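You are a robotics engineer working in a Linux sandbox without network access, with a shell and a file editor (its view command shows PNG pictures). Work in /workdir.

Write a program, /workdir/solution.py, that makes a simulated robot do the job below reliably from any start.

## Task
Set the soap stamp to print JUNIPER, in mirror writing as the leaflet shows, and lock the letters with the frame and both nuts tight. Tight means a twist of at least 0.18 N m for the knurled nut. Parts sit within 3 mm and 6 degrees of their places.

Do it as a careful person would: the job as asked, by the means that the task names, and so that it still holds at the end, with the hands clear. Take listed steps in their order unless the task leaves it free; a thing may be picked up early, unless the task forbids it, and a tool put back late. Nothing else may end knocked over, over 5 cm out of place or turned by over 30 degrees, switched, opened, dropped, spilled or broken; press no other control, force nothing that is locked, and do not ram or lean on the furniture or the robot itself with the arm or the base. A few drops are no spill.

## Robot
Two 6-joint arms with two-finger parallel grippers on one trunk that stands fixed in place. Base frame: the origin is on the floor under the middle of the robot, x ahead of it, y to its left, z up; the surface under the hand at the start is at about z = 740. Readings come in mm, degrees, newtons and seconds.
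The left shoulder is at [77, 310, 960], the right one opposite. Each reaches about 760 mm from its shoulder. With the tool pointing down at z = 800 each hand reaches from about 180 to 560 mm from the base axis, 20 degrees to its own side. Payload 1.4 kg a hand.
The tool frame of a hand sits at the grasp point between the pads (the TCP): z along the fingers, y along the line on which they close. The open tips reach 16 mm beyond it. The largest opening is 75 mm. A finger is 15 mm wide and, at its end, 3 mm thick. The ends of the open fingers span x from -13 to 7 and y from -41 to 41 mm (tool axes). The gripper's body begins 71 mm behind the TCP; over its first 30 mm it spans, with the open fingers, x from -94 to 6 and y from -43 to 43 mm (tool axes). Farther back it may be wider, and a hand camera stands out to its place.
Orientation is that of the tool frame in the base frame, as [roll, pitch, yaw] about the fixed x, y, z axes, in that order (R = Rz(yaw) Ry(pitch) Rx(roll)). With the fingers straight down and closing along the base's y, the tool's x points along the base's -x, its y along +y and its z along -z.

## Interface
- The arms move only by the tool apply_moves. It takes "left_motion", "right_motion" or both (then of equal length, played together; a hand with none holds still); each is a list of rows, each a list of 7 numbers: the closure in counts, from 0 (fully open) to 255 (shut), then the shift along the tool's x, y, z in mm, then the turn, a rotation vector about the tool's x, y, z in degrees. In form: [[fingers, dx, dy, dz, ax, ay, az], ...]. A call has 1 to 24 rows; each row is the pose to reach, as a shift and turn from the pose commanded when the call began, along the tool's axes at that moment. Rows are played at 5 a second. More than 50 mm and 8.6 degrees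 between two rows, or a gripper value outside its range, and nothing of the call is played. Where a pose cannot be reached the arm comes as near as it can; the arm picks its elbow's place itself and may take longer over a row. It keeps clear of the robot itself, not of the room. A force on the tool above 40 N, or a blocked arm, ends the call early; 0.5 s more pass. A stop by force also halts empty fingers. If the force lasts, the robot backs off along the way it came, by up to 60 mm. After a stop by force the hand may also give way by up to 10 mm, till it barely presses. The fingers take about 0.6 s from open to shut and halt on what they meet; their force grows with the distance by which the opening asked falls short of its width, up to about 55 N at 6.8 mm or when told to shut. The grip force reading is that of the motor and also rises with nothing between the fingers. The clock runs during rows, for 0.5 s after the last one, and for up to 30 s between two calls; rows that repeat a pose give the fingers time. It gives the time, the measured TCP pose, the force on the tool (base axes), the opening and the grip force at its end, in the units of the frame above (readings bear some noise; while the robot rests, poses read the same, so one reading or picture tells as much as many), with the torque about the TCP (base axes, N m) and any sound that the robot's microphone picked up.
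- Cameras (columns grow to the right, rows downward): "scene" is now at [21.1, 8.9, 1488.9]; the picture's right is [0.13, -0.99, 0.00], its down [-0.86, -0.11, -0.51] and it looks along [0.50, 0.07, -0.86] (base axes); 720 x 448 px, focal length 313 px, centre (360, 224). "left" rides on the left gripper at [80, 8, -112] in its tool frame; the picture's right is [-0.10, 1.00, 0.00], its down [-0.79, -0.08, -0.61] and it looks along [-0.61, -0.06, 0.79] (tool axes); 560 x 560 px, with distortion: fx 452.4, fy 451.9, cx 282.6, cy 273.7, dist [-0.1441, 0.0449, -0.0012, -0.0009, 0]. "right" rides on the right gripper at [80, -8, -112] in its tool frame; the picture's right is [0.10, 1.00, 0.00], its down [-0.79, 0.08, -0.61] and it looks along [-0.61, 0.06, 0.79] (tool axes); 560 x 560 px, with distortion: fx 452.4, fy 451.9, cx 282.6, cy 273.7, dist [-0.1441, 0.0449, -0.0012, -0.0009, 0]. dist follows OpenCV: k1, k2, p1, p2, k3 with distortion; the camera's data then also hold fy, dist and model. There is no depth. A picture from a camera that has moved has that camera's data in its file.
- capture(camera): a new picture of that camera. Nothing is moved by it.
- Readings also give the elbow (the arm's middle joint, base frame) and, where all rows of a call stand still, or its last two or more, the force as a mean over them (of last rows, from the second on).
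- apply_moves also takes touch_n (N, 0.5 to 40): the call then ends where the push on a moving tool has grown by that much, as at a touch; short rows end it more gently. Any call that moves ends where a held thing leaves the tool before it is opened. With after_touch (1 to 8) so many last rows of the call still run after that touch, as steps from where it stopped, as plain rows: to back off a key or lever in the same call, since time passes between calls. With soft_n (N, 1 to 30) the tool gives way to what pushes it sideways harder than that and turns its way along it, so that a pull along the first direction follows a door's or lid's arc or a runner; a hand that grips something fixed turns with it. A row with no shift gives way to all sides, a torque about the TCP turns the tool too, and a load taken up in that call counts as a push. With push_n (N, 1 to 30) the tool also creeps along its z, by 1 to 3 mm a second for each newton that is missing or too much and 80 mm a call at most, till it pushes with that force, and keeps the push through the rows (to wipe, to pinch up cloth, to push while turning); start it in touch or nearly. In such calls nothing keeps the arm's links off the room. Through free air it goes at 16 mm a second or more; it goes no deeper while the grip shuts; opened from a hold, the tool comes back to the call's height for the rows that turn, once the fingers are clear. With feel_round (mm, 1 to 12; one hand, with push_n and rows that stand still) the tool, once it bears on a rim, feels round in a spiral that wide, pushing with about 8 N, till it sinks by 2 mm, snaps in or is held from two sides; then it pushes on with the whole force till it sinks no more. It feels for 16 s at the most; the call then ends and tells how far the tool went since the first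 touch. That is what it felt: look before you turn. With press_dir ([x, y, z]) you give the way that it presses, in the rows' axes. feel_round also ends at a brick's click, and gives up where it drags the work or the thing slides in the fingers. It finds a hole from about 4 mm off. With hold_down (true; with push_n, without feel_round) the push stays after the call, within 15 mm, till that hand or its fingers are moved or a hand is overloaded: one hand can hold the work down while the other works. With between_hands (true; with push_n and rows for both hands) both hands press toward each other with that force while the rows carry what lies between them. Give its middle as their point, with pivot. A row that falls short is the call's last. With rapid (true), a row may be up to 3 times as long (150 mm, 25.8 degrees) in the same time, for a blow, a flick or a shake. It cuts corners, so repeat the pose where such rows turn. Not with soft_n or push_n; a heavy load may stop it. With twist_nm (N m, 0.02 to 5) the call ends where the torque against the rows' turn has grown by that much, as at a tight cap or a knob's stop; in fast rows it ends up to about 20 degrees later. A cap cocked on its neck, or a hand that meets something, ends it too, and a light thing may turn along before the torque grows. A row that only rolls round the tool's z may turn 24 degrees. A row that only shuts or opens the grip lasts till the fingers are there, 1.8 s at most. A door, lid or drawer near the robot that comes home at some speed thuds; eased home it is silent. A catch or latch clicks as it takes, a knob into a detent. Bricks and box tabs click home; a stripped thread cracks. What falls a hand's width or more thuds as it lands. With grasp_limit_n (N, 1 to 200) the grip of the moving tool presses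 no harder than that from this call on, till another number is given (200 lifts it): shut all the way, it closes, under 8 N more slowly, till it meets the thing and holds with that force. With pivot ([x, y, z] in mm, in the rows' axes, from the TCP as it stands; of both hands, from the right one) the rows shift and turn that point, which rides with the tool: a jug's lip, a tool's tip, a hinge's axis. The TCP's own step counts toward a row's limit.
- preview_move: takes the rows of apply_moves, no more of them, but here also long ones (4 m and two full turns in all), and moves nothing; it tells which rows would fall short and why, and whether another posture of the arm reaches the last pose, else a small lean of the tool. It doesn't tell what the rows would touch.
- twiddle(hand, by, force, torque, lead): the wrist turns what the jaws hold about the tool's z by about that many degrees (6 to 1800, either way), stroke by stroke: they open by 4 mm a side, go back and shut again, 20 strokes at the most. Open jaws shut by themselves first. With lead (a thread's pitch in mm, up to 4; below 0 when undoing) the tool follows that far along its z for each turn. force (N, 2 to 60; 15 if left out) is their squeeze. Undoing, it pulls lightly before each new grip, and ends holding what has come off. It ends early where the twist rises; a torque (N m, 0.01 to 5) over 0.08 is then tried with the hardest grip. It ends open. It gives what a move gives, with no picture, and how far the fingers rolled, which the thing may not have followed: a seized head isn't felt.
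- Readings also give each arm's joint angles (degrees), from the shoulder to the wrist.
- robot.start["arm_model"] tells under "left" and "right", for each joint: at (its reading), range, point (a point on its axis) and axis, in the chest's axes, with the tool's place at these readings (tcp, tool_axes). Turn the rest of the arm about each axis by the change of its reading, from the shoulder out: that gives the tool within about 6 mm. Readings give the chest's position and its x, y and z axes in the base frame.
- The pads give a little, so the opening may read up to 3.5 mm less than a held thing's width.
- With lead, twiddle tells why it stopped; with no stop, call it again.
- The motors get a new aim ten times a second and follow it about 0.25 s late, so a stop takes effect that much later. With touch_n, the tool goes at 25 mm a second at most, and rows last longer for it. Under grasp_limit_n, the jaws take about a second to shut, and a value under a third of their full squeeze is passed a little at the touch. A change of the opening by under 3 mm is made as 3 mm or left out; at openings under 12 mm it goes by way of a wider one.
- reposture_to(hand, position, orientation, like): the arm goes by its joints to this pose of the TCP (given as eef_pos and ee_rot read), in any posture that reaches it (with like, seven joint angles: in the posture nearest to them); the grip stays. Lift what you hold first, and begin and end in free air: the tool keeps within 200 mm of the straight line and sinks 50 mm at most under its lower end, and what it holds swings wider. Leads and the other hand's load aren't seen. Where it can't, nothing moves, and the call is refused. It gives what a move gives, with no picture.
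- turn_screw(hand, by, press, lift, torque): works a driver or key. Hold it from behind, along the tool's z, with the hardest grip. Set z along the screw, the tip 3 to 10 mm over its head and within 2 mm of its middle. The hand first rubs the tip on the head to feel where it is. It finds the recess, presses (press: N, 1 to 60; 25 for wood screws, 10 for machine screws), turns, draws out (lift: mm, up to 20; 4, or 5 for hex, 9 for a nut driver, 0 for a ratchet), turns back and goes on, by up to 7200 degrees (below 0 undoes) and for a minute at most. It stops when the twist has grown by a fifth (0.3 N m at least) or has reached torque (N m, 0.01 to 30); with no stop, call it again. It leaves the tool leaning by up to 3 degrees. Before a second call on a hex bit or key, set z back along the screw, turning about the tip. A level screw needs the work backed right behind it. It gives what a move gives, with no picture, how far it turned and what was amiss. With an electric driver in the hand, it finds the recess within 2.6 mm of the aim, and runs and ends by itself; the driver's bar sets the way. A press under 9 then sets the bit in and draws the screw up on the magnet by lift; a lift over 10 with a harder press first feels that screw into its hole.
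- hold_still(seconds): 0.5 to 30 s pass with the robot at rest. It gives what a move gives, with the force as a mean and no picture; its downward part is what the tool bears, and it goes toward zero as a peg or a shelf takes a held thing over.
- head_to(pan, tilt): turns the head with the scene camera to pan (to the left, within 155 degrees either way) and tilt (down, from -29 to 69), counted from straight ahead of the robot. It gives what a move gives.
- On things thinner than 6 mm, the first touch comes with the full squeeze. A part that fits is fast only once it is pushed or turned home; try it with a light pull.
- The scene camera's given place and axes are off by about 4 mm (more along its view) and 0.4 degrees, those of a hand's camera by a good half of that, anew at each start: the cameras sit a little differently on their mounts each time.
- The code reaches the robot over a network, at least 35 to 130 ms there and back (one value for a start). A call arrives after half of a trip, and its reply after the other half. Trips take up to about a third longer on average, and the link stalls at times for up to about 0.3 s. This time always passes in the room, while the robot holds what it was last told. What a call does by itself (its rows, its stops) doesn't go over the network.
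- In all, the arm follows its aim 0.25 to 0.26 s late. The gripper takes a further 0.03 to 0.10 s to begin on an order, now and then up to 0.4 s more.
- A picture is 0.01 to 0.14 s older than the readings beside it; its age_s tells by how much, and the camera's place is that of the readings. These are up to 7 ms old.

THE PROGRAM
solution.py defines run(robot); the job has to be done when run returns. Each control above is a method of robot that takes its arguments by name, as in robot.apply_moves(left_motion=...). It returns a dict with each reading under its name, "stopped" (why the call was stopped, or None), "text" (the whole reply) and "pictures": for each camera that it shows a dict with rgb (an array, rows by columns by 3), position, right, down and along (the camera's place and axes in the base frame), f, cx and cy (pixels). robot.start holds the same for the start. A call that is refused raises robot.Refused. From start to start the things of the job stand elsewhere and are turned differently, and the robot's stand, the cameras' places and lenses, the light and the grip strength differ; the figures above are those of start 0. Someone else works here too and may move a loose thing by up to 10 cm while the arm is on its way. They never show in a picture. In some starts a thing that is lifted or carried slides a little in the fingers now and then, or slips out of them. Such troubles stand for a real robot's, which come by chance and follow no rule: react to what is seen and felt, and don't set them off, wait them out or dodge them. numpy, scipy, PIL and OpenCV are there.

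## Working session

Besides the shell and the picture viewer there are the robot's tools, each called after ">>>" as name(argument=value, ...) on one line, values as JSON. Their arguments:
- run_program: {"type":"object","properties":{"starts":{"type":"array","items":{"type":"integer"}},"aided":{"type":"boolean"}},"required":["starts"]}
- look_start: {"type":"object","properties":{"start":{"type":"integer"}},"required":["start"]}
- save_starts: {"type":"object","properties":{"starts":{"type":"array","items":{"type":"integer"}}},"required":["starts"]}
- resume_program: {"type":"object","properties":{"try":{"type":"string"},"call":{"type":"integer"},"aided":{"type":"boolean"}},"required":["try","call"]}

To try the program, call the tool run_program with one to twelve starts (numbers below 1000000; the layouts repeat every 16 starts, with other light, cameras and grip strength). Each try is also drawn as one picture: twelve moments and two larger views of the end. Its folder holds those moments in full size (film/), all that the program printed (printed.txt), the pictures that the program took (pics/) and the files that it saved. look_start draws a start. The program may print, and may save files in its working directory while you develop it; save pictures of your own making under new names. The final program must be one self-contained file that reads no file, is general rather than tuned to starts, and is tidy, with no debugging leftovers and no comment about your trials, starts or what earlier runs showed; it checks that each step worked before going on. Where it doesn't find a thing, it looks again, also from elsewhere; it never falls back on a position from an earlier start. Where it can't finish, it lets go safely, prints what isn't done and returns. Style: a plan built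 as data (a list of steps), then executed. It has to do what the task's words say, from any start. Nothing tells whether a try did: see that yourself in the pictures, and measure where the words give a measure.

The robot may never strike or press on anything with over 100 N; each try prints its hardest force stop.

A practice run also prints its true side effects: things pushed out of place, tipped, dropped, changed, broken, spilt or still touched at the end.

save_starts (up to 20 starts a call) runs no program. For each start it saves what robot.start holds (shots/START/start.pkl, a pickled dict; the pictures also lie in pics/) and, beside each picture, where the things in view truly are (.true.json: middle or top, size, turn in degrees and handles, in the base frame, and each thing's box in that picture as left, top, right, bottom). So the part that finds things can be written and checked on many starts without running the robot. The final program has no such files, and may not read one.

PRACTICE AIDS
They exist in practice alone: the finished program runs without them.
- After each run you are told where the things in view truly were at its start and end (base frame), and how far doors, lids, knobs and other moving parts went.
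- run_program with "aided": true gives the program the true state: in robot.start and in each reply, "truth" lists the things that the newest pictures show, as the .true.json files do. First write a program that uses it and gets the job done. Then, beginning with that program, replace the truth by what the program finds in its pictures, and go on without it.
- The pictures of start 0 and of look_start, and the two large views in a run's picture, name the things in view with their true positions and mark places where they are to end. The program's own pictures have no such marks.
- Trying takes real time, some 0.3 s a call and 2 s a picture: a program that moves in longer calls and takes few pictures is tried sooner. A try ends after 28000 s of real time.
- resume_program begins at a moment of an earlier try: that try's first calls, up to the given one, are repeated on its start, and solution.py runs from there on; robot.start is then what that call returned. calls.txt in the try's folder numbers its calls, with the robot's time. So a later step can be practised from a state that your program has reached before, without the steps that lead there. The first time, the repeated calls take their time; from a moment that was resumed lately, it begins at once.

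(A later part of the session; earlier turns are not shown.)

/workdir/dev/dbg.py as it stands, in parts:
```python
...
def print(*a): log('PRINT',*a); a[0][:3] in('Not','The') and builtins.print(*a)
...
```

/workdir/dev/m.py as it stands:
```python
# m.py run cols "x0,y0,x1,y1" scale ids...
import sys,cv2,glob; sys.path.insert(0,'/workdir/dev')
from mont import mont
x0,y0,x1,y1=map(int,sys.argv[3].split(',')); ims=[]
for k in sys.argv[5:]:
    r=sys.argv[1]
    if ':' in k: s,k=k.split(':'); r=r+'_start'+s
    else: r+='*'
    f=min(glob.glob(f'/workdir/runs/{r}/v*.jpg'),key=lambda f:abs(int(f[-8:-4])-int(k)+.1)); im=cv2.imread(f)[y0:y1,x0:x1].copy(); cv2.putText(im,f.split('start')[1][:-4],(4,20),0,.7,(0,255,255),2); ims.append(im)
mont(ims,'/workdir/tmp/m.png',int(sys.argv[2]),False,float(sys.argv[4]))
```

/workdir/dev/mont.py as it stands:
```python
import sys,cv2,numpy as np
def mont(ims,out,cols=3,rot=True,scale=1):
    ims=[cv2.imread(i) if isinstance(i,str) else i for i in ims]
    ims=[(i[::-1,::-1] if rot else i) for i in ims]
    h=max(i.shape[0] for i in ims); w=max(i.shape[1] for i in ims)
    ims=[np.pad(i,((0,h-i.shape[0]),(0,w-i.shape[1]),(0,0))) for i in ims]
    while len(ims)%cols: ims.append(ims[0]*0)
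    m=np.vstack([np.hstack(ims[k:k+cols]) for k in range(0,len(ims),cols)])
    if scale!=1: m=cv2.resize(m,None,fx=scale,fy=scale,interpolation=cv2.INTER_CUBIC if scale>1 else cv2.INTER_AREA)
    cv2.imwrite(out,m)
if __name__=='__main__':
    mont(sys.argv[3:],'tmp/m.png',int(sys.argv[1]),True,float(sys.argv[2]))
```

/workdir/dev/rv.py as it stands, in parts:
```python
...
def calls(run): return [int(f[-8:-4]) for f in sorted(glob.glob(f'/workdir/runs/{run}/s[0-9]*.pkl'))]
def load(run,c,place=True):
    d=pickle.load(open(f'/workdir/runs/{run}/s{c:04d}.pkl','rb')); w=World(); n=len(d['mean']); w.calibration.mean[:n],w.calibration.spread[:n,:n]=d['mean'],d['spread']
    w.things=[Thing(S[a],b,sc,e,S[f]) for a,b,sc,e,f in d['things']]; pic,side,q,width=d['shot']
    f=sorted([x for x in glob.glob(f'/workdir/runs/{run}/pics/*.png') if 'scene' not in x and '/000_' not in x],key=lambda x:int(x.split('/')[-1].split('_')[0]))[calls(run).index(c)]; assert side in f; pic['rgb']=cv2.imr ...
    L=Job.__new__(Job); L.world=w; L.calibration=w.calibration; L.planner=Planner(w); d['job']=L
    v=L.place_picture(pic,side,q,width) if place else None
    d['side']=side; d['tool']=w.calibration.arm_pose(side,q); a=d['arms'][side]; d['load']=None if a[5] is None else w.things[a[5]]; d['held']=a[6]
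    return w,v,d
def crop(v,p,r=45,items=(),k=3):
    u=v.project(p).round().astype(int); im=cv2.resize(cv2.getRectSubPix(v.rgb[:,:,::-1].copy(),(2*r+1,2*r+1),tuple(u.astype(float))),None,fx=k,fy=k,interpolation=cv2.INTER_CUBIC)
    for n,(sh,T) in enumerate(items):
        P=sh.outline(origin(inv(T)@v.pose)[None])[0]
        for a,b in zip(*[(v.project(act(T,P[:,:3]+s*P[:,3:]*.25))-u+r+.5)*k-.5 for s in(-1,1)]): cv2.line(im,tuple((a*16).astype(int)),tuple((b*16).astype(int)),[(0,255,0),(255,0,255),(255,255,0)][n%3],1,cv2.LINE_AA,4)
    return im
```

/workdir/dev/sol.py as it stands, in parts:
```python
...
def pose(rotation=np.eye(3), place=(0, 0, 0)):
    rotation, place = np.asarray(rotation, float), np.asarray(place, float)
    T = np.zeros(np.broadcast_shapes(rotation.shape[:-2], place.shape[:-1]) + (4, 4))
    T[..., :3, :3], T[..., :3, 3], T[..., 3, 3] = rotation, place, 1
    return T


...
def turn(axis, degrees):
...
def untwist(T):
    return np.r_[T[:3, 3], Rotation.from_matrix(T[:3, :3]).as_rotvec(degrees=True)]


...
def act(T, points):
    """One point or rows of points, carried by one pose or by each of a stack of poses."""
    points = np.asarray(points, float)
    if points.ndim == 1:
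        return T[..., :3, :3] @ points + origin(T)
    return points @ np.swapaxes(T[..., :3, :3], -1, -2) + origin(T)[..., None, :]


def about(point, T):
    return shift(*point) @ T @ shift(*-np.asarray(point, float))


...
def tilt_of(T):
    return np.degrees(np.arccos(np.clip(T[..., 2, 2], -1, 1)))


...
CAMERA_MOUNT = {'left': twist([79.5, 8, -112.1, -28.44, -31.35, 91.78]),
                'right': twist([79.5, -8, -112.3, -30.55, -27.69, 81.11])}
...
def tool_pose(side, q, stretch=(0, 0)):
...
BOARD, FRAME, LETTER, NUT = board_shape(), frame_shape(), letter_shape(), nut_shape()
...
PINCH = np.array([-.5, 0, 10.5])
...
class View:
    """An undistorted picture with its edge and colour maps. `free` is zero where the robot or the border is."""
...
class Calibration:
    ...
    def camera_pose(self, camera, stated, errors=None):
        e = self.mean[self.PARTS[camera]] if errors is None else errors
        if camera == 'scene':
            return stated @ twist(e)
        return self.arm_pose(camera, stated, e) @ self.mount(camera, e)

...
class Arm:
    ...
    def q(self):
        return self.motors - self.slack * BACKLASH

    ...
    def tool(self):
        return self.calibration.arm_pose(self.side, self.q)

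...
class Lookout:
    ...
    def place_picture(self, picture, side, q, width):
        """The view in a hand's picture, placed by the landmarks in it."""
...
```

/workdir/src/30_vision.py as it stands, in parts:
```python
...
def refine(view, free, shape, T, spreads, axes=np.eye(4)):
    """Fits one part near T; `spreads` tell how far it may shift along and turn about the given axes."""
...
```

View /workdir/tmp/m.png

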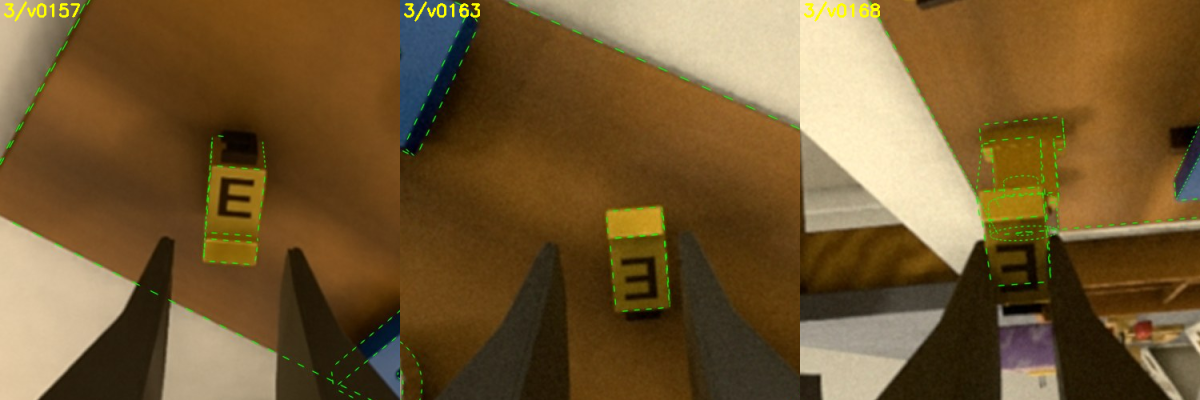

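```bash
cd /workdir/dev && cat > t1.py <<'E'
from rv import *
w,v,d=load('023_start3',168); tool=d['tool']; held=d['held']; t=d['load']
print(tilt_of(tool@held), 180-tilt_of(tool), tool[:3,3])
ims=[crop(v,act(tool,PINCH),60,[],3)]
for a in range(-40,41,10):
    m=refine(v,v.free,LETTER,tool@about(PINCH,turn('y',a))@held,[1.2,.4,1.2,.6,4,.6],tool)
    print(a,untwist(about(-PINCH,inv(tool)@m.pose@inv(held))),'%.0f %.2f'%(m.score,m.edges),'tilt %.0f'%tilt_of(m.pose))
    if a in(-10,0,10,30): ims.append(crop(v,act(tool,PINCH),60,[(LETTER,m.pose)],3))
mont(ims,'/workdir/tmp/m.png',5,False,.8)
E
python3 t1.py; cd ..; sed -n 1,400p src/30_vision.py | sed -n 95,215p
```

```text
10.764424045955442 49.226011284910555 [420.06 176.46 808.8 ]
-40 [  0.9   -0.28   0.19   0.05 -39.53  -0.15] 51 0.65 tilt 29
-30 [  0.24  -0.29  -0.03   0.05 -31.1   -0.14] 63 0.64 tilt 20
-20 [ -0.27  -0.26  -0.27   0.12 -18.1   -0.07] 60 0.60 tilt 7
-10 [-0.13 -0.24 -0.37  0.22 -7.11  0.04] 59 0.84 tilt 4
0 [ 0.36 -0.17 -0.34  0.21 -0.81  0.06] 64 0.88 tilt 10
10 [ 0.86 -0.05 -0.13  0.28  4.55  0.07] 82 0.82 tilt 15
20 [ 0.35 -0.06  0.65  0.28 21.04  0.16] 65 0.26 tilt 32
30 [-0.06 -0.07  0.99  0.31 32.1   0.17] 82 0.40 tilt 43
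40 [-0.49 -0.05 -0.7   0.28 38.76  0.18] 62 0.33 tilt 50
            beyond = pixels @ sides[:, :2].T + sides[:, 2]
            outward, gap = (sides[beyond.argmax(1), :2] * normals).sum(1)[:, None], abs(beyond.max(1))[:, None]
            fall = np.maximum(1e-9, -outward * np.gradient(sum(sample(image, at) for at in band), axis=1) / 3)
            strength = np.where((gap < .7) & (abs(outward) > .95), sharp * ramp(fall, 0, .01) if width < 2 else .4 * fall,
                                strength * (gap > 3 * outward ** 8))
        strength *= sample(free, lines)
        a, b, c = strength[:, :-2], strength[:, 1:-1], strength[:, 2:]
        peak = (b > a) & (b >= c) & (a > 0) & (c > 0)
        offsets = steps[1:-1] + .5 * (a - c) / np.minimum(a - 2 * b + c, -1e-9) * peak
        weights = peak * b * b / (b * b + .025 ** 2) * np.exp(-offsets ** 2 / 2 / width ** 2)
        if width < 2 or patches:
            weights = weights * (weights == weights.max(1, keepdims=True))
        total = weights.sum(1)
        return (weights * offsets).sum(1) / (total + 1e-9), np.minimum(total, 1)

    def patches(self, shape, seen):
        return [(self.colours[colour], act(seen, corners)) for colour, corners in shape.patches]


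def grain_votes(view, which, pixels, normals, weights):
    """Votes that count for a pose where the picture's lines run across these normals."""
    return [(view.grain[0], which, pixels, weights * (normals[:, 0] ** 2 - normals[:, 1] ** 2), 0),
            (view.grain[1], which, pixels, weights * 2 * normals[:, 0] * normals[:, 1], 0)]


def paint_votes(view, shape, seen):
    """For each paint its votes: a map, pose indices, pixels, weights, and the map's value that counts for nothing."""
    votes = {}
    for paint, spots in shape.paints.items():
        facing = unit(origin(inv(seen)) - shape.middle) @ spots[:, 3:].T / 4
        which, index = np.nonzero(facing > .05)
        points, weights = act(seen, spots[:, :3])[which, index], facing[which, index]
        if paint == 'ribs':
            votes[paint] = grain_votes(view, which, *view.pieces(points, seen[which, :3, 2])[:2], weights)
        else:
            neutral = {'ink': .25, 'grey': .7, 'plain': .85, 'brass': .4}.get(paint, .5)
            votes[paint] = [(view.colours[paint], which, view.pixels(points), weights, neutral)]
    return votes


def search(view, free, shape, seen, reach, keep=1, anchor=None):
    """Slides each camera-frame pose of a stack across the picture by up to `reach` mm; gives the best few."""
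    middle = act(seen[0], shape.middle if anchor is None else anchor)
    scale = view.focal / max(middle[2], 100)
    cell = max(1, round(scale * .7))
    steps = math.ceil(reach * scale / cell)
    pieces, which = shape.outline(origin(inv(seen)))
    turned = np.einsum('nij,nkj->kni', seen[which, :3, :3], pieces.reshape(-1, 2, 3))
    pixels, normals, lengths = view.pieces(turned[0] + origin(seen)[which], turned[1])
    layers = sum(paint_votes(view, shape, seen).values(), grain_votes(view, which, pixels, normals, lengths))
    layers.append((np.zeros_like(view.grain[0]), which, pixels, lengths, .2))
    size = np.array(free.shape[::-1])
    low = np.clip(pixels.min(0) - (steps + 8) * cell, 0, size - cell).astype(int)
    count = np.maximum(1, (np.minimum(pixels.max(0) + (steps + 8) * cell, size).astype(int) - low) // cell)
    part = np.s_[low[1]:low[1] + count[1] * cell, low[0]:low[0] + count[0] * cell]
    span = 2 * steps + 1
    scores = np.zeros((len(seen), span * span), np.float32)
    for image, rows, pixels, weights, neutral in layers:
        small = cv2.resize((image[part] - neutral) * free[part], tuple(count), interpolation=cv2.INTER_AREA)
        windows = sliding_window_view(np.pad(blur(small, .7), 2 * steps), (span, span))
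        cells = np.floor((pixels + .5 - low) / cell).astype(int) + steps
        inside = ((cells >= 0) & (cells < count + 2 * steps)).all(1)
        used, columns = np.unique(cells[inside] @ (1, windows.shape[1]), return_inverse=True)
        votes = sparse.coo_matrix((weights[inside], (rows[inside], columns)), (len(seen), len(used)), np.float32)
        scores += votes @ windows[np.divmod(used, windows.shape[1])].reshape(len(used), span * span)
    moves = grid(range(-steps, steps + 1), range(-steps, steps + 1))[:, ::-1] * cell
    scores -= (norm(moves, axis=1) / (steps * cell)) ** 2
    return [shift(*moves[scores[index].argmax()] / scale) @ seen[index] for index in np.argsort(-scores.max(1))[:keep]]


def fit(view, free, shape, place, mean, spread, widths, hint=None):
    """Refines the numbers x, known as mean and covariance, so that the shape at place(x) lies on the picture's edges.

    place(x) is a camera-frame pose; `hint` is such a pose to start from.
    """
    x = mean.copy()
    first = place(x)
    back = inv(first)
    chain = np.zeros((6, len(x)))
    for k, step in enumerate(np.eye(len(x)) * 1e-3):
        change = (back @ place(x + step) - np.eye(4)) * 1e3
        chain[:, k] = np.r_[origin(change), np.degrees([change[2, 1], change[0, 2], change[1, 0]])]
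    gain = spread
    for turn_number, width in enumerate(([0, 0] if hint is not None else []) + list(widths)):
        seen = place(x)
        if turn_number % 3 == 0:
            pieces = shape.outline(origin(inv(seen))[None])[0]
        points = act(seen, pieces[:, :3])
        pixels, normals, lengths = view.pieces(points, pieces[:, 3:] @ seen[:3, :3].T)
        if width:
            offsets, weights = view.edge_offsets(free, pixels, normals, width, view.patches(shape, seen))
        else:
            wanted = view.pixels(act(hint, pieces[:, :3]))
            offsets, weights = ((wanted - pixels) * normals).sum(1), sample(free, wanted) * .3
        weights = weights * (points[:, 2] > 40) * np.minimum(1, lengths / 2) / max(1, width) ** 2 * .5
        depth = np.maximum(points[:, 2:], 40)
        slope = np.c_[normals, -(normals * points[:, :2] / depth).sum(1)] * view.focal / depth @ seen[:3, :3]
        J = np.c_[slope, np.radians(np.cross(pieces[:, :3], slope))] @ chain
        information = J.T @ (J * weights[:, None])
        gain = np.linalg.solve(np.eye(len(x)) + spread @ information, spread)
        x = mean + gain @ (J.T @ (weights * offsets) + information @ (x - mean))
    return x, (gain + gain.T) / 2


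@dataclass
class Match:
    """How well a shape at a pose agrees with a picture."""
    pose: np.ndarray
    score: float
    edges: float
    shown: float
    colours: dict


def judge(view, free, shape, T):
    seen = inv(view.pose) @ T
    pieces = shape.outline(origin(inv(seen))[None])[0]
    pixels, normals, lengths = view.pieces(act(seen, pieces[:, :3]), pieces[:, 3:] @ seen[:3, :3].T)
    apart, scale = pixels[:, None] - pixels, view.focal / max(100, seen[2, 3])
    across = (apart * normals).sum(2)
    overlap = np.exp(-(across / 1.6) ** 2 - ((apart ** 2).sum(2) - across ** 2) / (shape.spacing * scale) ** 2)
```

View /workdir/tmp/m.png

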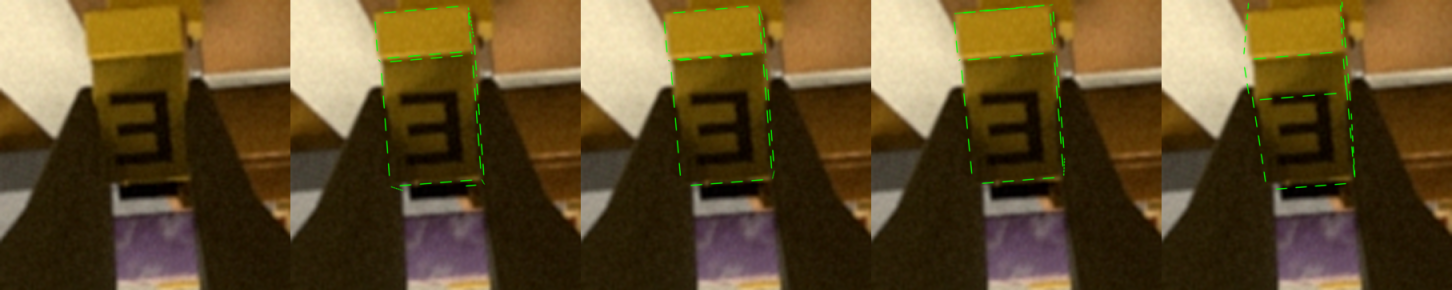

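```bash
cd /workdir && sed -n 215,278p src/30_vision.py; echo; grep -n "SET \|SETBACK\|PRINT\|FAILED\|nut offset" runs/023_start7/log.txt | cut -c1-130 | head -50
```

```text
    overlap = np.exp(-(across / 1.6) ** 2 - ((apart ** 2).sum(2) - across ** 2) / (shape.spacing * scale) ** 2)
    lengths = abs(lengths)
    lengths /= np.maximum(1, (overlap * (normals @ normals.T) ** 4) @ lengths / (math.sqrt(math.pi) * shape.spacing))
    shown = sample(free, pixels) * lengths
    cosine, sine = (sample(image, pixels) for image in view.grain)
    aligned = (cosine * (normals[:, 0] ** 2 - normals[:, 1] ** 2) + sine * 2 * normals[:, 0] * normals[:, 1])
    support = view.edge_offsets(free, pixels, normals, 1.2)[1] * ramp(aligned / (np.hypot(cosine, sine) + 1e-6), 0, .8)
    score, colours = shown @ (support - .15), {}
    for paint, layers in paint_votes(view, shape, seen[None]).items():
        for image, _, at, weights, neutral in layers:
            weights, values = weights * sample(free, at), sample(image, at)
            score += weights @ (values - neutral)
            colours[paint] = weights @ values / (weights.sum() + 1e-6)
    return Match(T, score, shown @ support / (shown.sum() + 1e-6), shown.sum() / (lengths.sum() + 1e-6), colours)


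def refine(view, free, shape, T, spreads, axes=np.eye(4)):
    """Fits one part near T; `spreads` tell how far it may shift along and turn about the given axes."""
    pivot = pose(axes[:3, :3], act(T, shape.middle))
    to_camera, rest = inv(view.pose) @ pivot, inv(pivot) @ T
    x, _ = fit(view, free, shape, lambda x: to_camera @ twist(x) @ rest, np.zeros(6), np.diag(np.square(spreads)),
               [2.5, 2, 1.8, 1.5, 1.2, 1, 1])
    return judge(view, free, shape, pivot @ twist(x) @ rest)


def ink_evidence(view, free, T, plays, lowest):
    """Evidence by letter, by facing (as posed or turned round) and by shift in pixels, from the ink above a height."""
    seen = inv(view.pose) @ T
    corners = view.pixels(act(seen, grid([-5, 5], [-9, 9], [8, 25])))
    low, high = np.floor(corners.min(0)).astype(int) - 4, np.ceil(corners.max(0)).astype(int) + 5
    evidence = np.zeros((len(ALPHABET), 2, len(plays)))
    if (low < 0).any() or (high >= free.shape[::-1]).any():
        return evidence
    part, size = np.s_[low[1]:high[1], low[0]:high[0]], (high - low)[::-1]
    hull = cv2.convexHull((view.pixels(act(seen, grid([-5, 5], [-9, 9], [lowest, 25]))) - low).round().astype(np.int32))
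    region = cv2.fillConvexPoly(np.zeros(size, np.uint8), hull, 1) * free[part] > 0
    if region.sum() < 100:
        return evidence
    found = sample(view.colours['ink'], np.argwhere(region)[:, ::-1] + low + plays[:, None])
    found -= found.mean(1, keepdims=True)
    scale, contrast = view.focal / seen[2, 3], (found ** 2).sum(1)
    for column, facing in enumerate([seen, seen @ turn('z', 180)]):
        eye = origin(inv(facing))[None]
        for row, points in enumerate(INK):
            dots = (view.pixels(act(facing, points[~BLANK_LETTER.hides(points[None], eye)[0]])) - low + .5) * 2
            drawn = np.zeros(size * 2, np.float32)
            drawn[tuple(dots.astype(int).T[::-1])] = 1
            drawn = cv2.morphologyEx(drawn, cv2.MORPH_CLOSE, np.ones((3, 3), np.uint8))
            drawn = blur(cv2.resize(drawn, None, fx=.5, fy=.5, interpolation=cv2.INTER_AREA), .8)[region]
            agreement = found @ unit(drawn - drawn.mean()) / np.sqrt(contrast + 3 * scale ** 2)
            evidence[row, column] = -np.log(1 - np.maximum(0, agreement) ** 2)
    return evidence * np.minimum(1, contrast / 60)


def read_letter(view, free, T):
    return ink_evidence(view, free, T, .75 * grid(range(-2, 3), range(-2, 3)), 8).max(2)


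def glyph_offset(view, T, char):
    """How far along the block's x and y this raised letter is seen from its place, and whether it is clearly read."""
    tops = grid(np.arange(-6, 6.1, .4), np.arange(-3.2, 3.3, .4), [25])
    evidence = ink_evidence(view, view.free, T, view.project(act(T, tops)) - view.project(act(T, (0, 0, 25))), 21.7)
    own = evidence[ALPHABET.index(char), :1 + (char in REVERSIBLE)].max(0)
    return tops[own.argmax(), :2], own.max() >= max(.6, evidence.max())

40:[32 119s] SETBACK the left arm stopped: stopped in row 6 (left hand): the held thing left the tool; the commanded pose is now t
41:[32 119s] PRINT set letter J: the left arm stopped: stopped in row 6 (left hand): the held thing left the tool; the commanded p
66:[96 245s] SET J [37.6] [[526.0, -41.0, 760.0]] j[37  0 26]/0 cpu 71
83:[118 279s] SET U [25.4] [[526.0, -41.0, 760.0]] j[37  0 26]/0 u[25 -1 26]/0 cpu 75
95:[138 320s] SETBACK the holder is not where it was
96:[138 320s] PRINT set letter N: the holder is not where it was
117:[178 391s] SET N [13.] [[526.0, -41.0, 760.0]] j[37  0 26]/0 u[25 -1 26]/0 n[13 -1 26]/0 cpu 91
136:[202 433s] SET I [1.] [[526.0, -41.0, 760.0]] j[37  0 26]/0 u[25 -1 26]/0 n[13 -1 26]/0 i[ 1 -1 26]/0 cpu 96
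205:[302 619s] SET P [-11.8] [[525.0, -41.0, 760.0]] j[37  1 26]/0 u[25  0 26]/0 n[13  0 26]/0 i[ 1  0 26]/0 p[-11   1  26]/0 cpu 
208:[311 641s] SETBACK the left arm stopped: stopped in row 5 (left hand): the held thing left the tool; the commanded pose is now
209:[311 641s] PRINT set letter E: the left arm stopped: stopped in row 5 (left hand): the held thing left the tool; the commanded
222:[341 702s] SETBACK the holder is not where it was
223:[341 702s] PRINT set letter E: the holder is not where it was
244:[380 769s] SET E [-23.4] [[525.0, -41.0, 760.0]] j[37  1 26]/0 u[25  0 26]/0 n[13  0 26]/0 i[ 1  0 26]/0 p[-11   1  26]/0 e[-2
262:[417 838s] SETBACK the holder is not where it was
263:[417 838s] PRINT set letter R: the holder is not where it was
282:[455 903s] SET R [-35.4] [[525.0, -41.0, 760.0]] j[37  0 26]/0 u[25  0 26]/0 n[13  0 26]/0 i[ 1  0 26]/0 p[-11   1  26]/0 e[-2
304:[487 965s] SETBACK the holder is not where it was
305:[487 965s] PRINT start the first nut: the holder is not where it was
312:[513 1019s] SETBACK the holder is not where it was
313:[513 1019s] PRINT start the first nut: the holder is not where it was
326:[548 1081s]   nut offset -0.1 true:  d[-5.8  4.1  1.9] z784 yaw-22.0 tilt0
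328:[552 1090s] SETBACK the holder is not where it was
329:[552 1090s] PRINT run the first nut down: the holder is not where it was
331:[563 1121s] SETBACK the holder is not where it was
332:[563 1121s] PRINT run the first nut down: the holder is not where it was
334:[574 1150s] SETBACK the holder is not where it was
335:[574 1150s] PRINT run the first nut down: the holder is not where it was
337:[586 1175s] SETBACK the holder is not where it was
338:[586 1175s] PRINT run the first nut down: the holder is not where it was
340:[602 1214s] SETBACK the fingers missed the nut
341:[602 1214s] PRINT run the first nut down: the fingers missed the nut
343:[617 1240s] SETBACK the holder is not where it was
344:[617 1240s] PRINT run the first nut down: the holder is not where it was
345:[618 1246s] PRINT Not done: run the first nut down; start the second nut; run the second nut down; make the second nut snug; t
```

```bash
cd /workdir && grep " look " runs/023_start7/log.txt | cut -c1-130 | awk 'NR>16' | head -40; python3 dev/m.py 023 3 0,0,1120,1000 0.42 7:138 7:341 7:417 7:487 7:552 7:599
```

```text
[20 55s]   look 5 left [(0.73, 0.63), (0.76, 0.47)] [398.8  -5.5 -89.5 520.3 -35.7 -90.9]
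[20 55s]   look 7 left [(0.7, 0.44), (0.88, 0.33)] [398.8  -5.5 -89.5 520.3 -35.7 -90.9]
[20 55s]   look 9 left [(0.8, 0.69), (0.9, 0.59)] [398.8  -5.5 -89.5 520.3 -35.8 -90.9]
[20 55s]   look 11 left [(0.8, 0.81), (0.87, 0.53)] [398.7  -5.4 -89.5 520.2 -35.8 -90.9]
[20 55s]   look 14 right [(0.7, 0.65), (0.86, 0.49)] [398.7  -5.4 -89.5 520.1 -35.8 -90.9]
[20 55s]   look 16 right [(0.0, 0.0), (0.81, 0.36)] [398.6  -5.4 -89.5 520.1 -35.7 -90.9]
[20 55s]   look 18 right [(0.74, 0.88), (0.74, 0.51)] [398.7  -5.4 -89.5 520.2 -35.6 -90.9]
[20 55s]   look 20 right [(0.65, 0.15), (0.75, 0.42)] [398.7  -5.4 -89.5 520.2 -35.7 -90.9]
[25 98s]   look 25 left [(0.79, 0.4), (0.84, 0.73)] [398.4  -5.6 -89.5 519.8 -35.7 -90.9]
[29 111s]   look 29 left [(0.67, 0.31), (0.65, 0.16)] [398.5  -5.5 -89.5 519.9 -35.5 -90.9]
[138 320s]   look 138 left [(0.23, 0.48), (0.14, 0.2)] [398.5  -6.  -89.5 519.7 -36.2 -90.9]
[302 619s]   holder look [519.6 -36.2 -90.9] [('type hol', [525.0, -41.0, 760.0], -91.0, 0), ('type boa', [405.0, -10.0, 747.0], -
[341 702s]   look 341 left [(0.08, 0.51), (0.08, 0.21)] [398.5  -5.7 -89.6 519.6 -35.9 -91. ]
[417 838s]   look 417 left [(0.07, 0.56), (0.06, 0.22)] [398.5  -5.7 -89.7 519.4 -36.2 -91. ]
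[458 911s]   holder look [519.3 -36.3 -91. ] [('type hol', [525.0, -41.0, 760.0], -91.0, 0), ('type boa', [405.0, -10.0, 747.0], -
[487 965s]   look 487 left [(0.2, 0.22), (0.02, 0.43), (0.06, 0.21)] [398.4  -5.4 -89.6 519.4 -36.2 -91.1]
[513 1019s]   look 513 left [(0.21, 0.25), (0.06, 0.45), (0.05, 0.21)] [398.5  -5.4 -89.6 519.7 -36.1 -91. ]
[552 1090s]   look 552 left [(0.12, 0.18), (0.13, 0.28), (0.25, 0.1)] [399.   -6.5 -89.7 519.9 -36.9 -91.1]
[563 1121s]   look 563 left [(0.08, 0.17), (0.11, 0.27), (0.08, 0.1)] [398.7  -5.8 -89.7 520.4 -36.5 -91.1]
[574 1150s]   look 574 left [(0.09, 0.19), (0.26, 0.26), (0.25, 0.1)] [399.1  -6.1 -89.7 520.1 -36.6 -91.2]
[586 1175s]   look 586 left [(0.02, 0.18), (0.08, 0.27), (0.15, 0.1)] [399.   -5.9 -89.7 520.3 -37.  -91.2]
[600 1207s]   look 600 left [(0.5, 0.19), (0.54, 0.28), (0.29, 0.1)] [399.7  -6.5 -89.8 520.9 -38.  -91.3]
[617 1240s]   look 617 left [(0.09, 0.16), (0.04, 0.26), (0.05, 0.1)] [399.1  -6.4 -89.7 520.3 -37.  -91.2]
```

View /workdir/tmp/m.png

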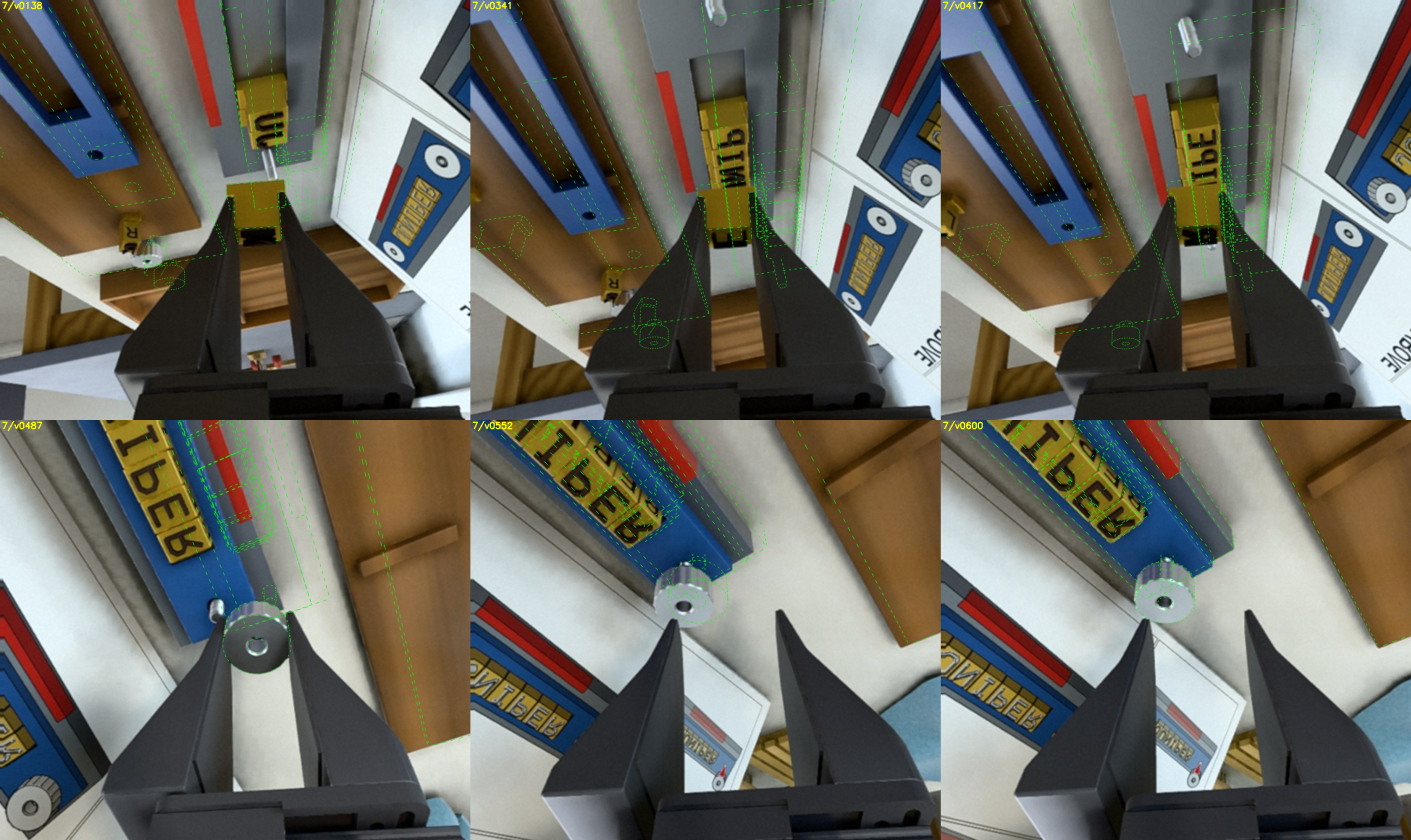

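```bash
cd /workdir && cat src/40_calibration.py; sed -n 60,141p src/10_geometry.py
```

```text
# ------------------------------------------------------------------------------------------------- calibration

def fingertips(width):
    """The outline of both fingers as the hand camera sees it, in the tool's frame."""
    shape = Shape(1.5, 10)
    for s in (-1, 1):
        for a, b in itertools.pairwise(FINGER_OUTLINE):
            shape.line(*[(x, s * (width / 2 + y), z) for x, y, z in (a, b)])
    return shape


class Calibration:
    """A Kalman filter over the errors of both arms and all cameras, and the places of the landmarks.

    These are the board, the holder and, once it lies on the holder, the frame.
    """

    JOINTS, BASE, LEAN, SAG, STRETCH, MOUNT, PLAY = (slice(*ends) for ends in
                                                     itertools.pairwise([0, 6, 9, 11, 12, 14, 20, 26]))
    ARM_SPREAD = np.array([1.4, 1.4, 1.4, 1.7, 1.4, 2.2, 5, 5, 4, .4, .4, .1, 1, 1,
                           1.5, 1.5, 3, .2, .2, .2, .06, .05, .05, .08, .06, .06])
    PARTS = {'left': np.arange(26), 'right': np.arange(26, 52), 'scene': np.arange(52, 58),
             BOARD: np.arange(58, 61), HOLDER: np.arange(61, 64), FRAMED_HOLDER: np.arange(61, 64),
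             FRAME: np.arange(61, 67)}

    def __init__(self):
        self.mean = np.zeros(67)
        self.prior = np.diag(np.square(np.r_[self.ARM_SPREAD, self.ARM_SPREAD, (3, 3, 6, .3, .3, .3),
                                             (3, 3, .5), (3, 3, 1), (.7, .7, .4)]))
        self.spread = self.prior.copy()
        for side in SIDES:
            self.mean[self.PARTS[side][self.LEAN][1]] = -.4

    def arm_pose(self, side, q, errors=None):
        """Where the tool truly is at these joint readings."""
        e = self.mean[self.PARTS[side]] if errors is None else errors
        q = q + e[self.JOINTS] + e[self.PLAY]
        q[3] += (.9 + e[self.SAG][0]) * math.sin(math.radians(q[1] + q[2] + q[3]))
        base = about(shoulder(side), twist(np.r_[e[self.BASE], e[self.LEAN], 0]))
        return base @ tool_pose(side, q, e[self.STRETCH])

    def rough_angles(self, side, T):
        e = self.mean[self.PARTS[side]]
        base = about(shoulder(side), twist(np.r_[e[self.BASE], e[self.LEAN], 0]))
        return joint_angles(side, inv(base) @ T) - e[self.JOINTS]

    def angles(self, side, T):
        """The joint readings at which the tool truly is at T."""
        q = self.rough_angles(side, T)
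        for _ in range(3):
            q = q + joint_angles(side, T) - joint_angles(side, self.arm_pose(side, q))
        return q

    def mount(self, side, errors):
        return CAMERA_MOUNT[side] @ twist(errors[self.MOUNT])

    def camera_pose(self, camera, stated, errors=None):
        e = self.mean[self.PARTS[camera]] if errors is None else errors
        if camera == 'scene':
            return stated @ twist(e)
        return self.arm_pose(camera, stated, e) @ self.mount(camera, e)

    def landmark(self, shape, values=None):
        values = self.mean[self.PARTS[shape]] if values is None else values
        T = np.eye(4)
        for (x, y, yaw), z in zip(values.reshape(-1, 3), (TABLE_Z, FRAME_SEAT)):
            T = T @ shift(x, y, z) @ turn('z', yaw)
        return T

    def set_landmark(self, shape, T):
        self.mean[self.PARTS[shape]] = T[0, 3], T[1, 3], math.degrees(math.atan2(T[1, 0], T[0, 0]))
        self.loosen(shape, 10, 5)

    def loosen(self, shape, mm, degrees):
        index = self.PARTS[shape]
        self.spread[index, index] += np.square([mm, mm, degrees])

    def doubt(self, share):
        """Gives back a share of the first uncertainty, so that an early misfit can be outweighed."""
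        self.spread += share * self.prior

    def fade(self, index, share):
        """Keeps only that share of what is known of these numbers."""
        kept = np.ones(len(self.mean))
        kept[index] = share
        self.mean = self.mean * kept
        self.spread = self.spread * np.outer(kept, kept) + self.prior * (1 - kept ** 2)

    def travelled(self, side, angles):
        """The play in a joint is known only near the angle at which it was last seen."""
        self.fade(self.PARTS[side][self.PLAY], np.exp(-abs(angles) / 15 - .1))

    def accept(self, index, mean, spread):
        before = self.spread[np.ix_(index, index)]
        gain = self.spread[:, index] @ inv(before)
        self.mean = self.mean + gain @ (mean - self.mean[index])
        self.spread = self.spread - gain @ (before - spread) @ gain.T

    def see_fingers(self, view, side, width):
        index, shape = self.PARTS[side], fingertips(width)

        def place(x):
            return inv(self.mount(side, x))

        seen = place(self.mean[index])
        depths = np.outer(np.arange(-8, 9, 1), unit(act(seen, shape.middle)))
        hint = search(view, view.free, shape, pose(place=depths) @ seen, 8)[0]
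        x, spread = fit(view, view.free, shape, place, self.mean[index], self.spread[np.ix_(index, index)],
                        [2, 1.5, 1, 1], hint)
        match = judge(view, view.free, shape, view.pose @ place(x))
        if match.edges > .55:
            self.accept(index, x, spread)
        return match

    def see_landmark(self, view, free, camera, stated, shape):
        """Corrects the estimate by a landmark's edges, if they are where they can be."""
        index, count = np.r_[self.PARTS[camera], self.PARTS[shape]], len(self.PARTS[camera])
        view.pose = self.camera_pose(camera, stated)
        mean, spread = self.mean[index], self.spread[np.ix_(index, index)]

        def place(x):
            return inv(self.camera_pose(camera, stated, x[:count])) @ self.landmark(shape, x[count:])

        seen = place(mean)
        match = judge(view, free, shape, view.pose @ seen)
        if match.shown < .06:
            return match
        wide = 2 * spread + np.diag(np.r_[np.zeros(len(mean) - 3), 1, 1, .1])
        draws = np.random.default_rng(0).multivariate_normal(mean, wide, 60, check_valid='ignore')
        guesses = np.array([seen] + [place(x) for x in draws])
        anchor = shape.edges[sample(free, view.pixels(act(seen, shape.edges[:, :3]))) > 0, :3].mean(0)
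        ray, strays = unit(act(seen, anchor)), act(guesses, anchor) - act(seen, anchor)
        strays -= np.outer(strays @ ray, ray)
        reach = min(45, 2 + norm(strays, axis=1).max())
        results = []
        for hint in search(view, free, shape, pose(place=-strays) @ guesses, reach, 1 + int(reach / 8), anchor):
            x, _ = fit(view, free, shape, place, mean, wide, [6, 6, 4, 4, 3, 2, 1.5], hint)
            x, known = fit(view, free, shape, place, mean, spread, [1.9, 1.5, 1.2, 1], place(x))
            results.append((judge(view, free, shape, view.pose @ place(x)), x, known))
        match, x, known = max(results, key=lambda result: result[0].score)
        if match.edges > (.6 if shape is BOARD else .45) and match.score > 40:
            self.accept(index, x, known)
        return match

    def see_landmarks(self, view, free, camera, stated, shapes):
        """A landmark that is misread would hide the next one, so they are tried in both orders."""
        before, outcomes = (self.mean, self.spread), []
        for order in (shapes, shapes[::-1]):
            self.mean, self.spread = before
            for shape in order:
                self.see_landmark(view, free, camera, stated, shape)
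            view.pose = self.camera_pose(camera, stated)
            matches = {shape: judge(view, free, shape, self.landmark(shape)) for shape in shapes}
            outcomes.append((sum(match.score for match in matches.values()), matches, view.pose, self.mean, self.spread))
        _, matches, view.pose, self.mean, self.spread = max(outcomes, key=lambda outcome: outcome[0])
        return matches
def act(T, points):
    """One point or rows of points, carried by one pose or by each of a stack of poses."""
    points = np.asarray(points, float)
    if points.ndim == 1:
        return T[..., :3, :3] @ points + origin(T)
    return points @ np.swapaxes(T[..., :3, :3], -1, -2) + origin(T)[..., None, :]


def about(point, T):
    return shift(*point) @ T @ shift(*-np.asarray(point, float))


def unit(v):
    return v / (norm(v, axis=-1, keepdims=True) + 1e-12)


def tilt_of(T):
    return np.degrees(np.arccos(np.clip(T[..., 2, 2], -1, 1)))


def swing(a, b):
    """The least rotation that takes direction a to direction b."""
    return pose(Rotation.align_vectors([b], [a])[0].as_matrix())


def pairs(first, second):
    """Every product of a pose of the first stack with one of the second."""
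    return (np.reshape(first, (-1, 1, 4, 4)) @ np.reshape(second, (1, -1, 4, 4))).reshape(-1, 4, 4)


def grid(*axes):
    return np.stack(np.meshgrid(*axes, indexing='ij'), -1).reshape(-1, len(axes)).astype(float)


# -------------------------------------------------------------------------------------------------- kinematics

SIDES = {'left': 1, 'right': -1}
JOINT_LOW = np.array([-148., -88, 26, -88, 2, -118])
JOINT_HIGH = np.array([173., 118, 150, 88, 178, 118])
UPPER_ARM, FOREARM, ELBOW_BEND = 264.0, math.hypot(245, 60), math.degrees(math.atan2(60, 245))
SHOULDER_OFFSET, WRIST_LINK, WRIST_TO_TOOL = 20.0, 74.0, np.array([44, 0, 166.3])
DOWN = turn('y', 180)
CAMERA_MOUNT = {'left': twist([79.5, 8, -112.1, -28.44, -31.35, 91.78]),
                'right': twist([79.5, -8, -112.3, -30.55, -27.69, 81.11])}


def shoulder(side):
    return np.array([60., 300 * SIDES[side], 960])


def tool_pose(side, q, stretch=(0, 0)):
    s = SIDES[side]
    upper, fore, wrist = np.radians([q[1], q[1] + q[2] - ELBOW_BEND, q[1] + q[2] + q[3]])
    lengths, angles = np.array([UPPER_ARM + stretch[0], FOREARM + stretch[1], WRIST_LINK]), [upper, fore, wrist]
    return (shift(*shoulder(side)) @ turn('z', -s * q[0])
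            @ shift(SHOULDER_OFFSET + lengths @ np.sin(angles), 0, lengths @ np.cos(angles))
            @ turn('y', q[1] + q[2] + q[3] - 180) @ turn('x', s * (q[4] - 90)) @ turn('z', s * q[5])
            @ DOWN @ shift(*WRIST_TO_TOOL))


def jacobian(side, q, point):
    """How a point that rides with the tool shifts for each degree of each joint."""
    moves = [tool_pose(side, q + step) @ inv(tool_pose(side, q)) for step in np.eye(6) * .01]
    return 100 * (act(np.array(moves), point) - point).T


def joint_angles(side, T):
    """The six joint angles for one tool pose or a stack of them; NaN where it is too far."""
    s = SIDES[side]
    wrist = act(T, -WRIST_TO_TOOL) - shoulder(side)
    heading = np.arctan2(wrist[..., 1], wrist[..., 0])
    M = turn('z', -np.degrees(heading)) @ T @ DOWN
    pitch = np.arctan2(M[..., 0, 2], M[..., 2, 2])
    out = np.hypot(wrist[..., 0], wrist[..., 1]) - SHOULDER_OFFSET + WRIST_LINK * np.sin(pitch)
    up = wrist[..., 2] + WRIST_LINK * np.cos(pitch)
    cosine = (out ** 2 + up ** 2 - UPPER_ARM ** 2 - FOREARM ** 2) / (2 * UPPER_ARM * FOREARM)
    elbow = np.arccos(np.where(abs(cosine) <= 1, cosine, np.nan))
    lift = np.arctan2(out, up) - np.arctan2(FOREARM * np.sin(elbow), UPPER_ARM + FOREARM * np.cos(elbow))
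    elbow = elbow + math.radians(ELBOW_BEND)
    return np.degrees(np.stack([-s * heading, lift, elbow, pitch + np.pi - lift - elbow,
                                np.pi / 2 - s * np.arcsin(np.clip(M[..., 1, 2], -1, 1)),
                                s * np.arctan2(M[..., 1, 0], M[..., 1, 1])], -1))
```

```bash
cd /workdir/dev && cat > t2.py <<'E'
from rv import *
np.set_printoptions(precision=1)
run='023_start7'
for c in calls(run):
    d=pickle.load(open(f'/workdir/runs/{run}/s{c:04d}.pkl','rb')); pic,side,q,width=d['shot']
    if side=='left' and (c<200 or c in(341,417,487,513,552,600) or 520<c<560): print(c,q.round().astype(int),d['mean'][:6],np.sqrt(np.diag(d['spread']))[:6].round(2).tolist() if c in(25,138,552) else '')
E
python3 t2.py
```

```text
5 [ 45  18 101  41  85  90] [-1.6  1.1  0.5  7.  -0.8  0.7] 
7 [23 34 66 75 83 89] [-1.5  1.   0.7  6.9 -0.8  0.7] 
9 [32 45 60 75 64 24] [-1.5  1.   0.7  6.9 -0.8  0.7] 
11 [ 12   2 118  44  71  33] [-1.5  1.   0.7  6.9 -0.9  0.6] 
25 [ 19  42  80  51  66 -96] [-1.5  1.   0.7  6.9 -0.9  0.7] [0.38, 0.34, 0.41, 0.44, 0.13, 0.19]
29 [24 55 64 52 91 34] [-1.5  0.7  0.8  7.  -1.1  0.6] 
42 [ 20  24  88  50  86 -27] [-1.6  0.8  0.8  6.9 -1.   0.6] 
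44 [ 33  20 118   4 102 -21] [-1.4  0.8  0.8  6.9 -1.1  0.6] 
46 [ 20  24 118  12  64 -95] [-1.5  0.8  0.4  7.2 -1.1  0.6] 
50 [ 28  43  86  31 101  42] [-1.4  0.8  0.1  7.6 -1.1  0.7] 
55 [ 29  35  96  39 106  87] [-1.4  0.7  0.1  7.6 -1.1  0.7] 
59 [ 30  36  98  37 108  88] [-1.4  0.8  0.1  7.6 -1.1  0.7] 
63 [ 9 55 81 52 57 62] [-1.3  0.8  0.1  7.6 -1.1  0.7] 
69 [ 48  49  76  31  50 -69] [-1.4  0.7  0.2  7.6 -1.2  0.8] 
73 [ 48  50  77  28  50 -69] [-1.3  0.7  0.2  7.6 -1.2  0.8] 
123 [ 24  17 129   3  95   9] [-1.3  0.9  0.2  7.6 -1.3  0.8] 
128 [ 40  55  59  40  76 -51] [-1.3  0.9  0.2  7.5 -1.3  0.8] 
130 [ 38  57  62  30  76 -54] [-1.3  0.8  0.2  7.5 -1.3  0.8] 
138 [ 40  54  61  37  74 -51] [-1.3  0.8  0.2  7.5 -1.3  0.8] [0.32, 0.19, 0.17, 0.14, 0.07, 0.09]
142 [ 55  46  77  27  76 -34] [-1.3  0.8  0.2  7.5 -1.3  0.8] 
146 [ 55  47  78  26  76 -34] [-1.3  0.8  0.3  7.5 -1.3  0.8] 
341 [ 39  54  60  45  81 -54] [-1.4  0.4  0.1  7.8 -1.5  0.7] 
417 [ 38  52  63  43  80 -55] [-1.3  0.5 -0.1  7.8 -1.6  0.8] 
487 [26 62 45 63 83 98] [-1.3  0.5 -0.   7.8 -1.6  0.7] 
513 [26 62 43 64 83 98] [-1.3  0.5 -0.   7.8 -1.6  0.7] 
521 [ 20  31 108  32  84  93] [-1.3  0.5  0.   7.8 -1.6  0.7] 
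527 [ 25  20 100  28  82 -20] [-1.3  0.5  0.   7.8 -1.6  0.7] 
529 [ 30  29 100  22  83 -85] [-1.3  0.5 -0.   7.8 -1.6  0.7] 
533 [ 29  32 104  36  76 -93] [-1.3  0.5  0.   7.8 -1.6  0.7] 
538 [ 33  57  53  47  87 -14] [-1.3  0.5  0.   7.8 -1.5  0.7] 
540 [ 33  55  58  41  87 -14] [-1.3  0.6 -0.1  7.8 -1.5  0.7] 
544 [ 33  56  62  37  87 -14] [-1.3  0.6 -0.1  7.8 -1.5  0.7] 
548 [ 33  55  58  41  87 -14] [-1.3  0.6 -0.1  7.9 -1.5  0.7] 
552 [ 34  63  41  68 106  92] [-1.3  0.6 -0.1  7.9 -1.5  0.7] [0.31, 0.14, 0.11, 0.1, 0.04, 0.07]
600 [ 34  61  43  67 106  92] [-1.3  0.7 -0.3  8.  -1.5  0.7] 
```

```bash
cd /workdir/dev && cat > t2.py <<'E'
from rv import *
np.set_printoptions(precision=1)
run='023_start7'
for c in [128,130,138,142,341,417,487,513,538,548,552,563,574,586,600]:
    w,v,d=load(run,c,False); pic,side,q,width=d['shot']; cal=w.calibration
    V=View(pic); st=V.pose.copy()
    m0=cal.mean.copy(); p0=cal.camera_pose(side,q)
    idx=cal.PARTS[side][cal.PLAY]; cal.spread[idx,idx]+=np.square([1,1,1,3,1.5,1.5])
    v=d['job'].place_picture(pic,side,q,width)
    print(c,q.round().astype(int),'stated',untwist(inv(tool_pose(side,q)@CAMERA_MOUNT[side])@st)[:3],[round(float(m.edges),2) for m in v.landmarks.values()],(cal.mean-m0)[idx],d['arms'][side][1])
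E
python3 t2.py; sed -n '134,139p;549,553p' ../runs/023_start7/calls.txt
```

```text
128 [ 40  55  59  40  76 -51] stated [0.6 0.5 1.4] [0.68, 0.82] [-0.5 -0.3  0.8 -0.3 -0.5 -0.1] [ 1.  1. -1.  1. -1. -1.]
130 [ 38  57  62  30  76 -54] stated [ 1.5 -1.5 -0.4] [0.75, 0.81] [-0.   0.3 -0.6  0.5 -0.  -0. ] [-1.  1.  1. -1.  1. -1.]
138 [ 40  54  61  37  74 -51] stated [0.5 0.3 1.3] [0.77, 0.85] [-0.2 -0.8 -1.7 -1.1 -0.1 -0.1] [ 1. -1.  1. -1.  1.  1.]
142 [ 55  46  77  27  76 -34] stated [0.6 0.1 0.8] [0.0, 0.85] [-0.   0.2 -0.1 -0.1 -0.  -0.1] [ 1. -1.  1. -1.  1.  1.]
341 [ 39  54  60  45  81 -54] stated [0.9 0.4 1.2] [0.78, 0.66] [-0.  -1.7 -1.6 -2.5  0.  -0.1] [ 1. -1.  1. -1.  1.  1.]
417 [ 38  52  63  43  80 -55] stated [0.6 0.8 1.1] [0.47, 0.01] [-0.5 -0.9 -0.7 -2.7 -0.  -0.4] [ 1. -1.  1. -1.  1.  1.]
487 [26 62 45 63 83 98] stated [ 0.8 -2.4  1.4] [0.07, 0.73, 0.75] [ 0.8  0.5  0.5  2.7 -1.   0.5] [ 1.  1. -1.  1. -1.  1.]
513 [26 62 43 64 83 98] stated [-1.4 -0.9 -0.1] [0.72, 0.48, 0.74] [-0.7  2.4  2.7  2.5 -1.6 -1.1] [ 1.  1. -1.  1. -1.  1.]
538 [ 33  57  53  47  87 -14] stated [-0.6  0.2  1.2] [0.76, 0.7, 0.76] [ 0.  -0.1  0.1  0.6 -0.  -0. ] [ 1.  1. -1.  1.  1.  1.]
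548 [ 33  55  58  41  87 -14] stated [0.7 0.7 0.4] [0.7, 0.68, 0.78] [-0.1  0.2 -0.2  0.4 -0.1 -0. ] [ 0.1 -1.  -1.   1.   1.   1. ]
552 [ 34  63  41  68 106  92] stated [-1.1  0.3  2.7] [0.21, 0.46, 0.87] [-0.4  0.1  0.6  0.4 -0.9 -0.4] [-1.  1.  1. -1.  1. -1.]
563 [ 34  63  40  69 106  92] stated [-0.6 -0.5  0.1] [0.21, 0.16, 0.93] [ 0.4  0.1  0.2  1.1 -0.2  0.2] [ 0.7  1.  -1.   1.  -1.  -1. ]
574 [ 34  62  42  68 106  92] stated [-0.5 -1.3  3.1] [0.41, 0.39, 0.91] [ 0.3  0.2  0.2  0.9 -0.3  0.3] [-1.   1.  -1.   1.  -0.4 -1. ]
586 [ 34  63  40  69 106  92] stated [-0.9 -0.1  2.5] [0.19, 0.24, 0.93] [ 0.4  0.2  0.2  1.1 -0.3  0.2] [-1.   1.  -1.   0.3 -1.  -1. ]
600 [ 34  61  43  67 106  92] stated [-1.4  0.8  2. ] [0.78, 0.69, 0.88] [-0.3 -0.6  1.  -0.1 -1.  -0.5] [-1.  1.  1. -1. -1. -1.]
134 314.6 s apply_moves
135 315.6 s apply_moves
136 318.5 s apply_moves
137 320.3 s apply_moves
138 320.4 s capture
139 322.8 s hold_still
549 1087.8 s apply_moves
550 1088.6 s apply_moves
551 1090.5 s apply_moves
552 1090.7 s capture
553 1096.1 s apply_moves
```

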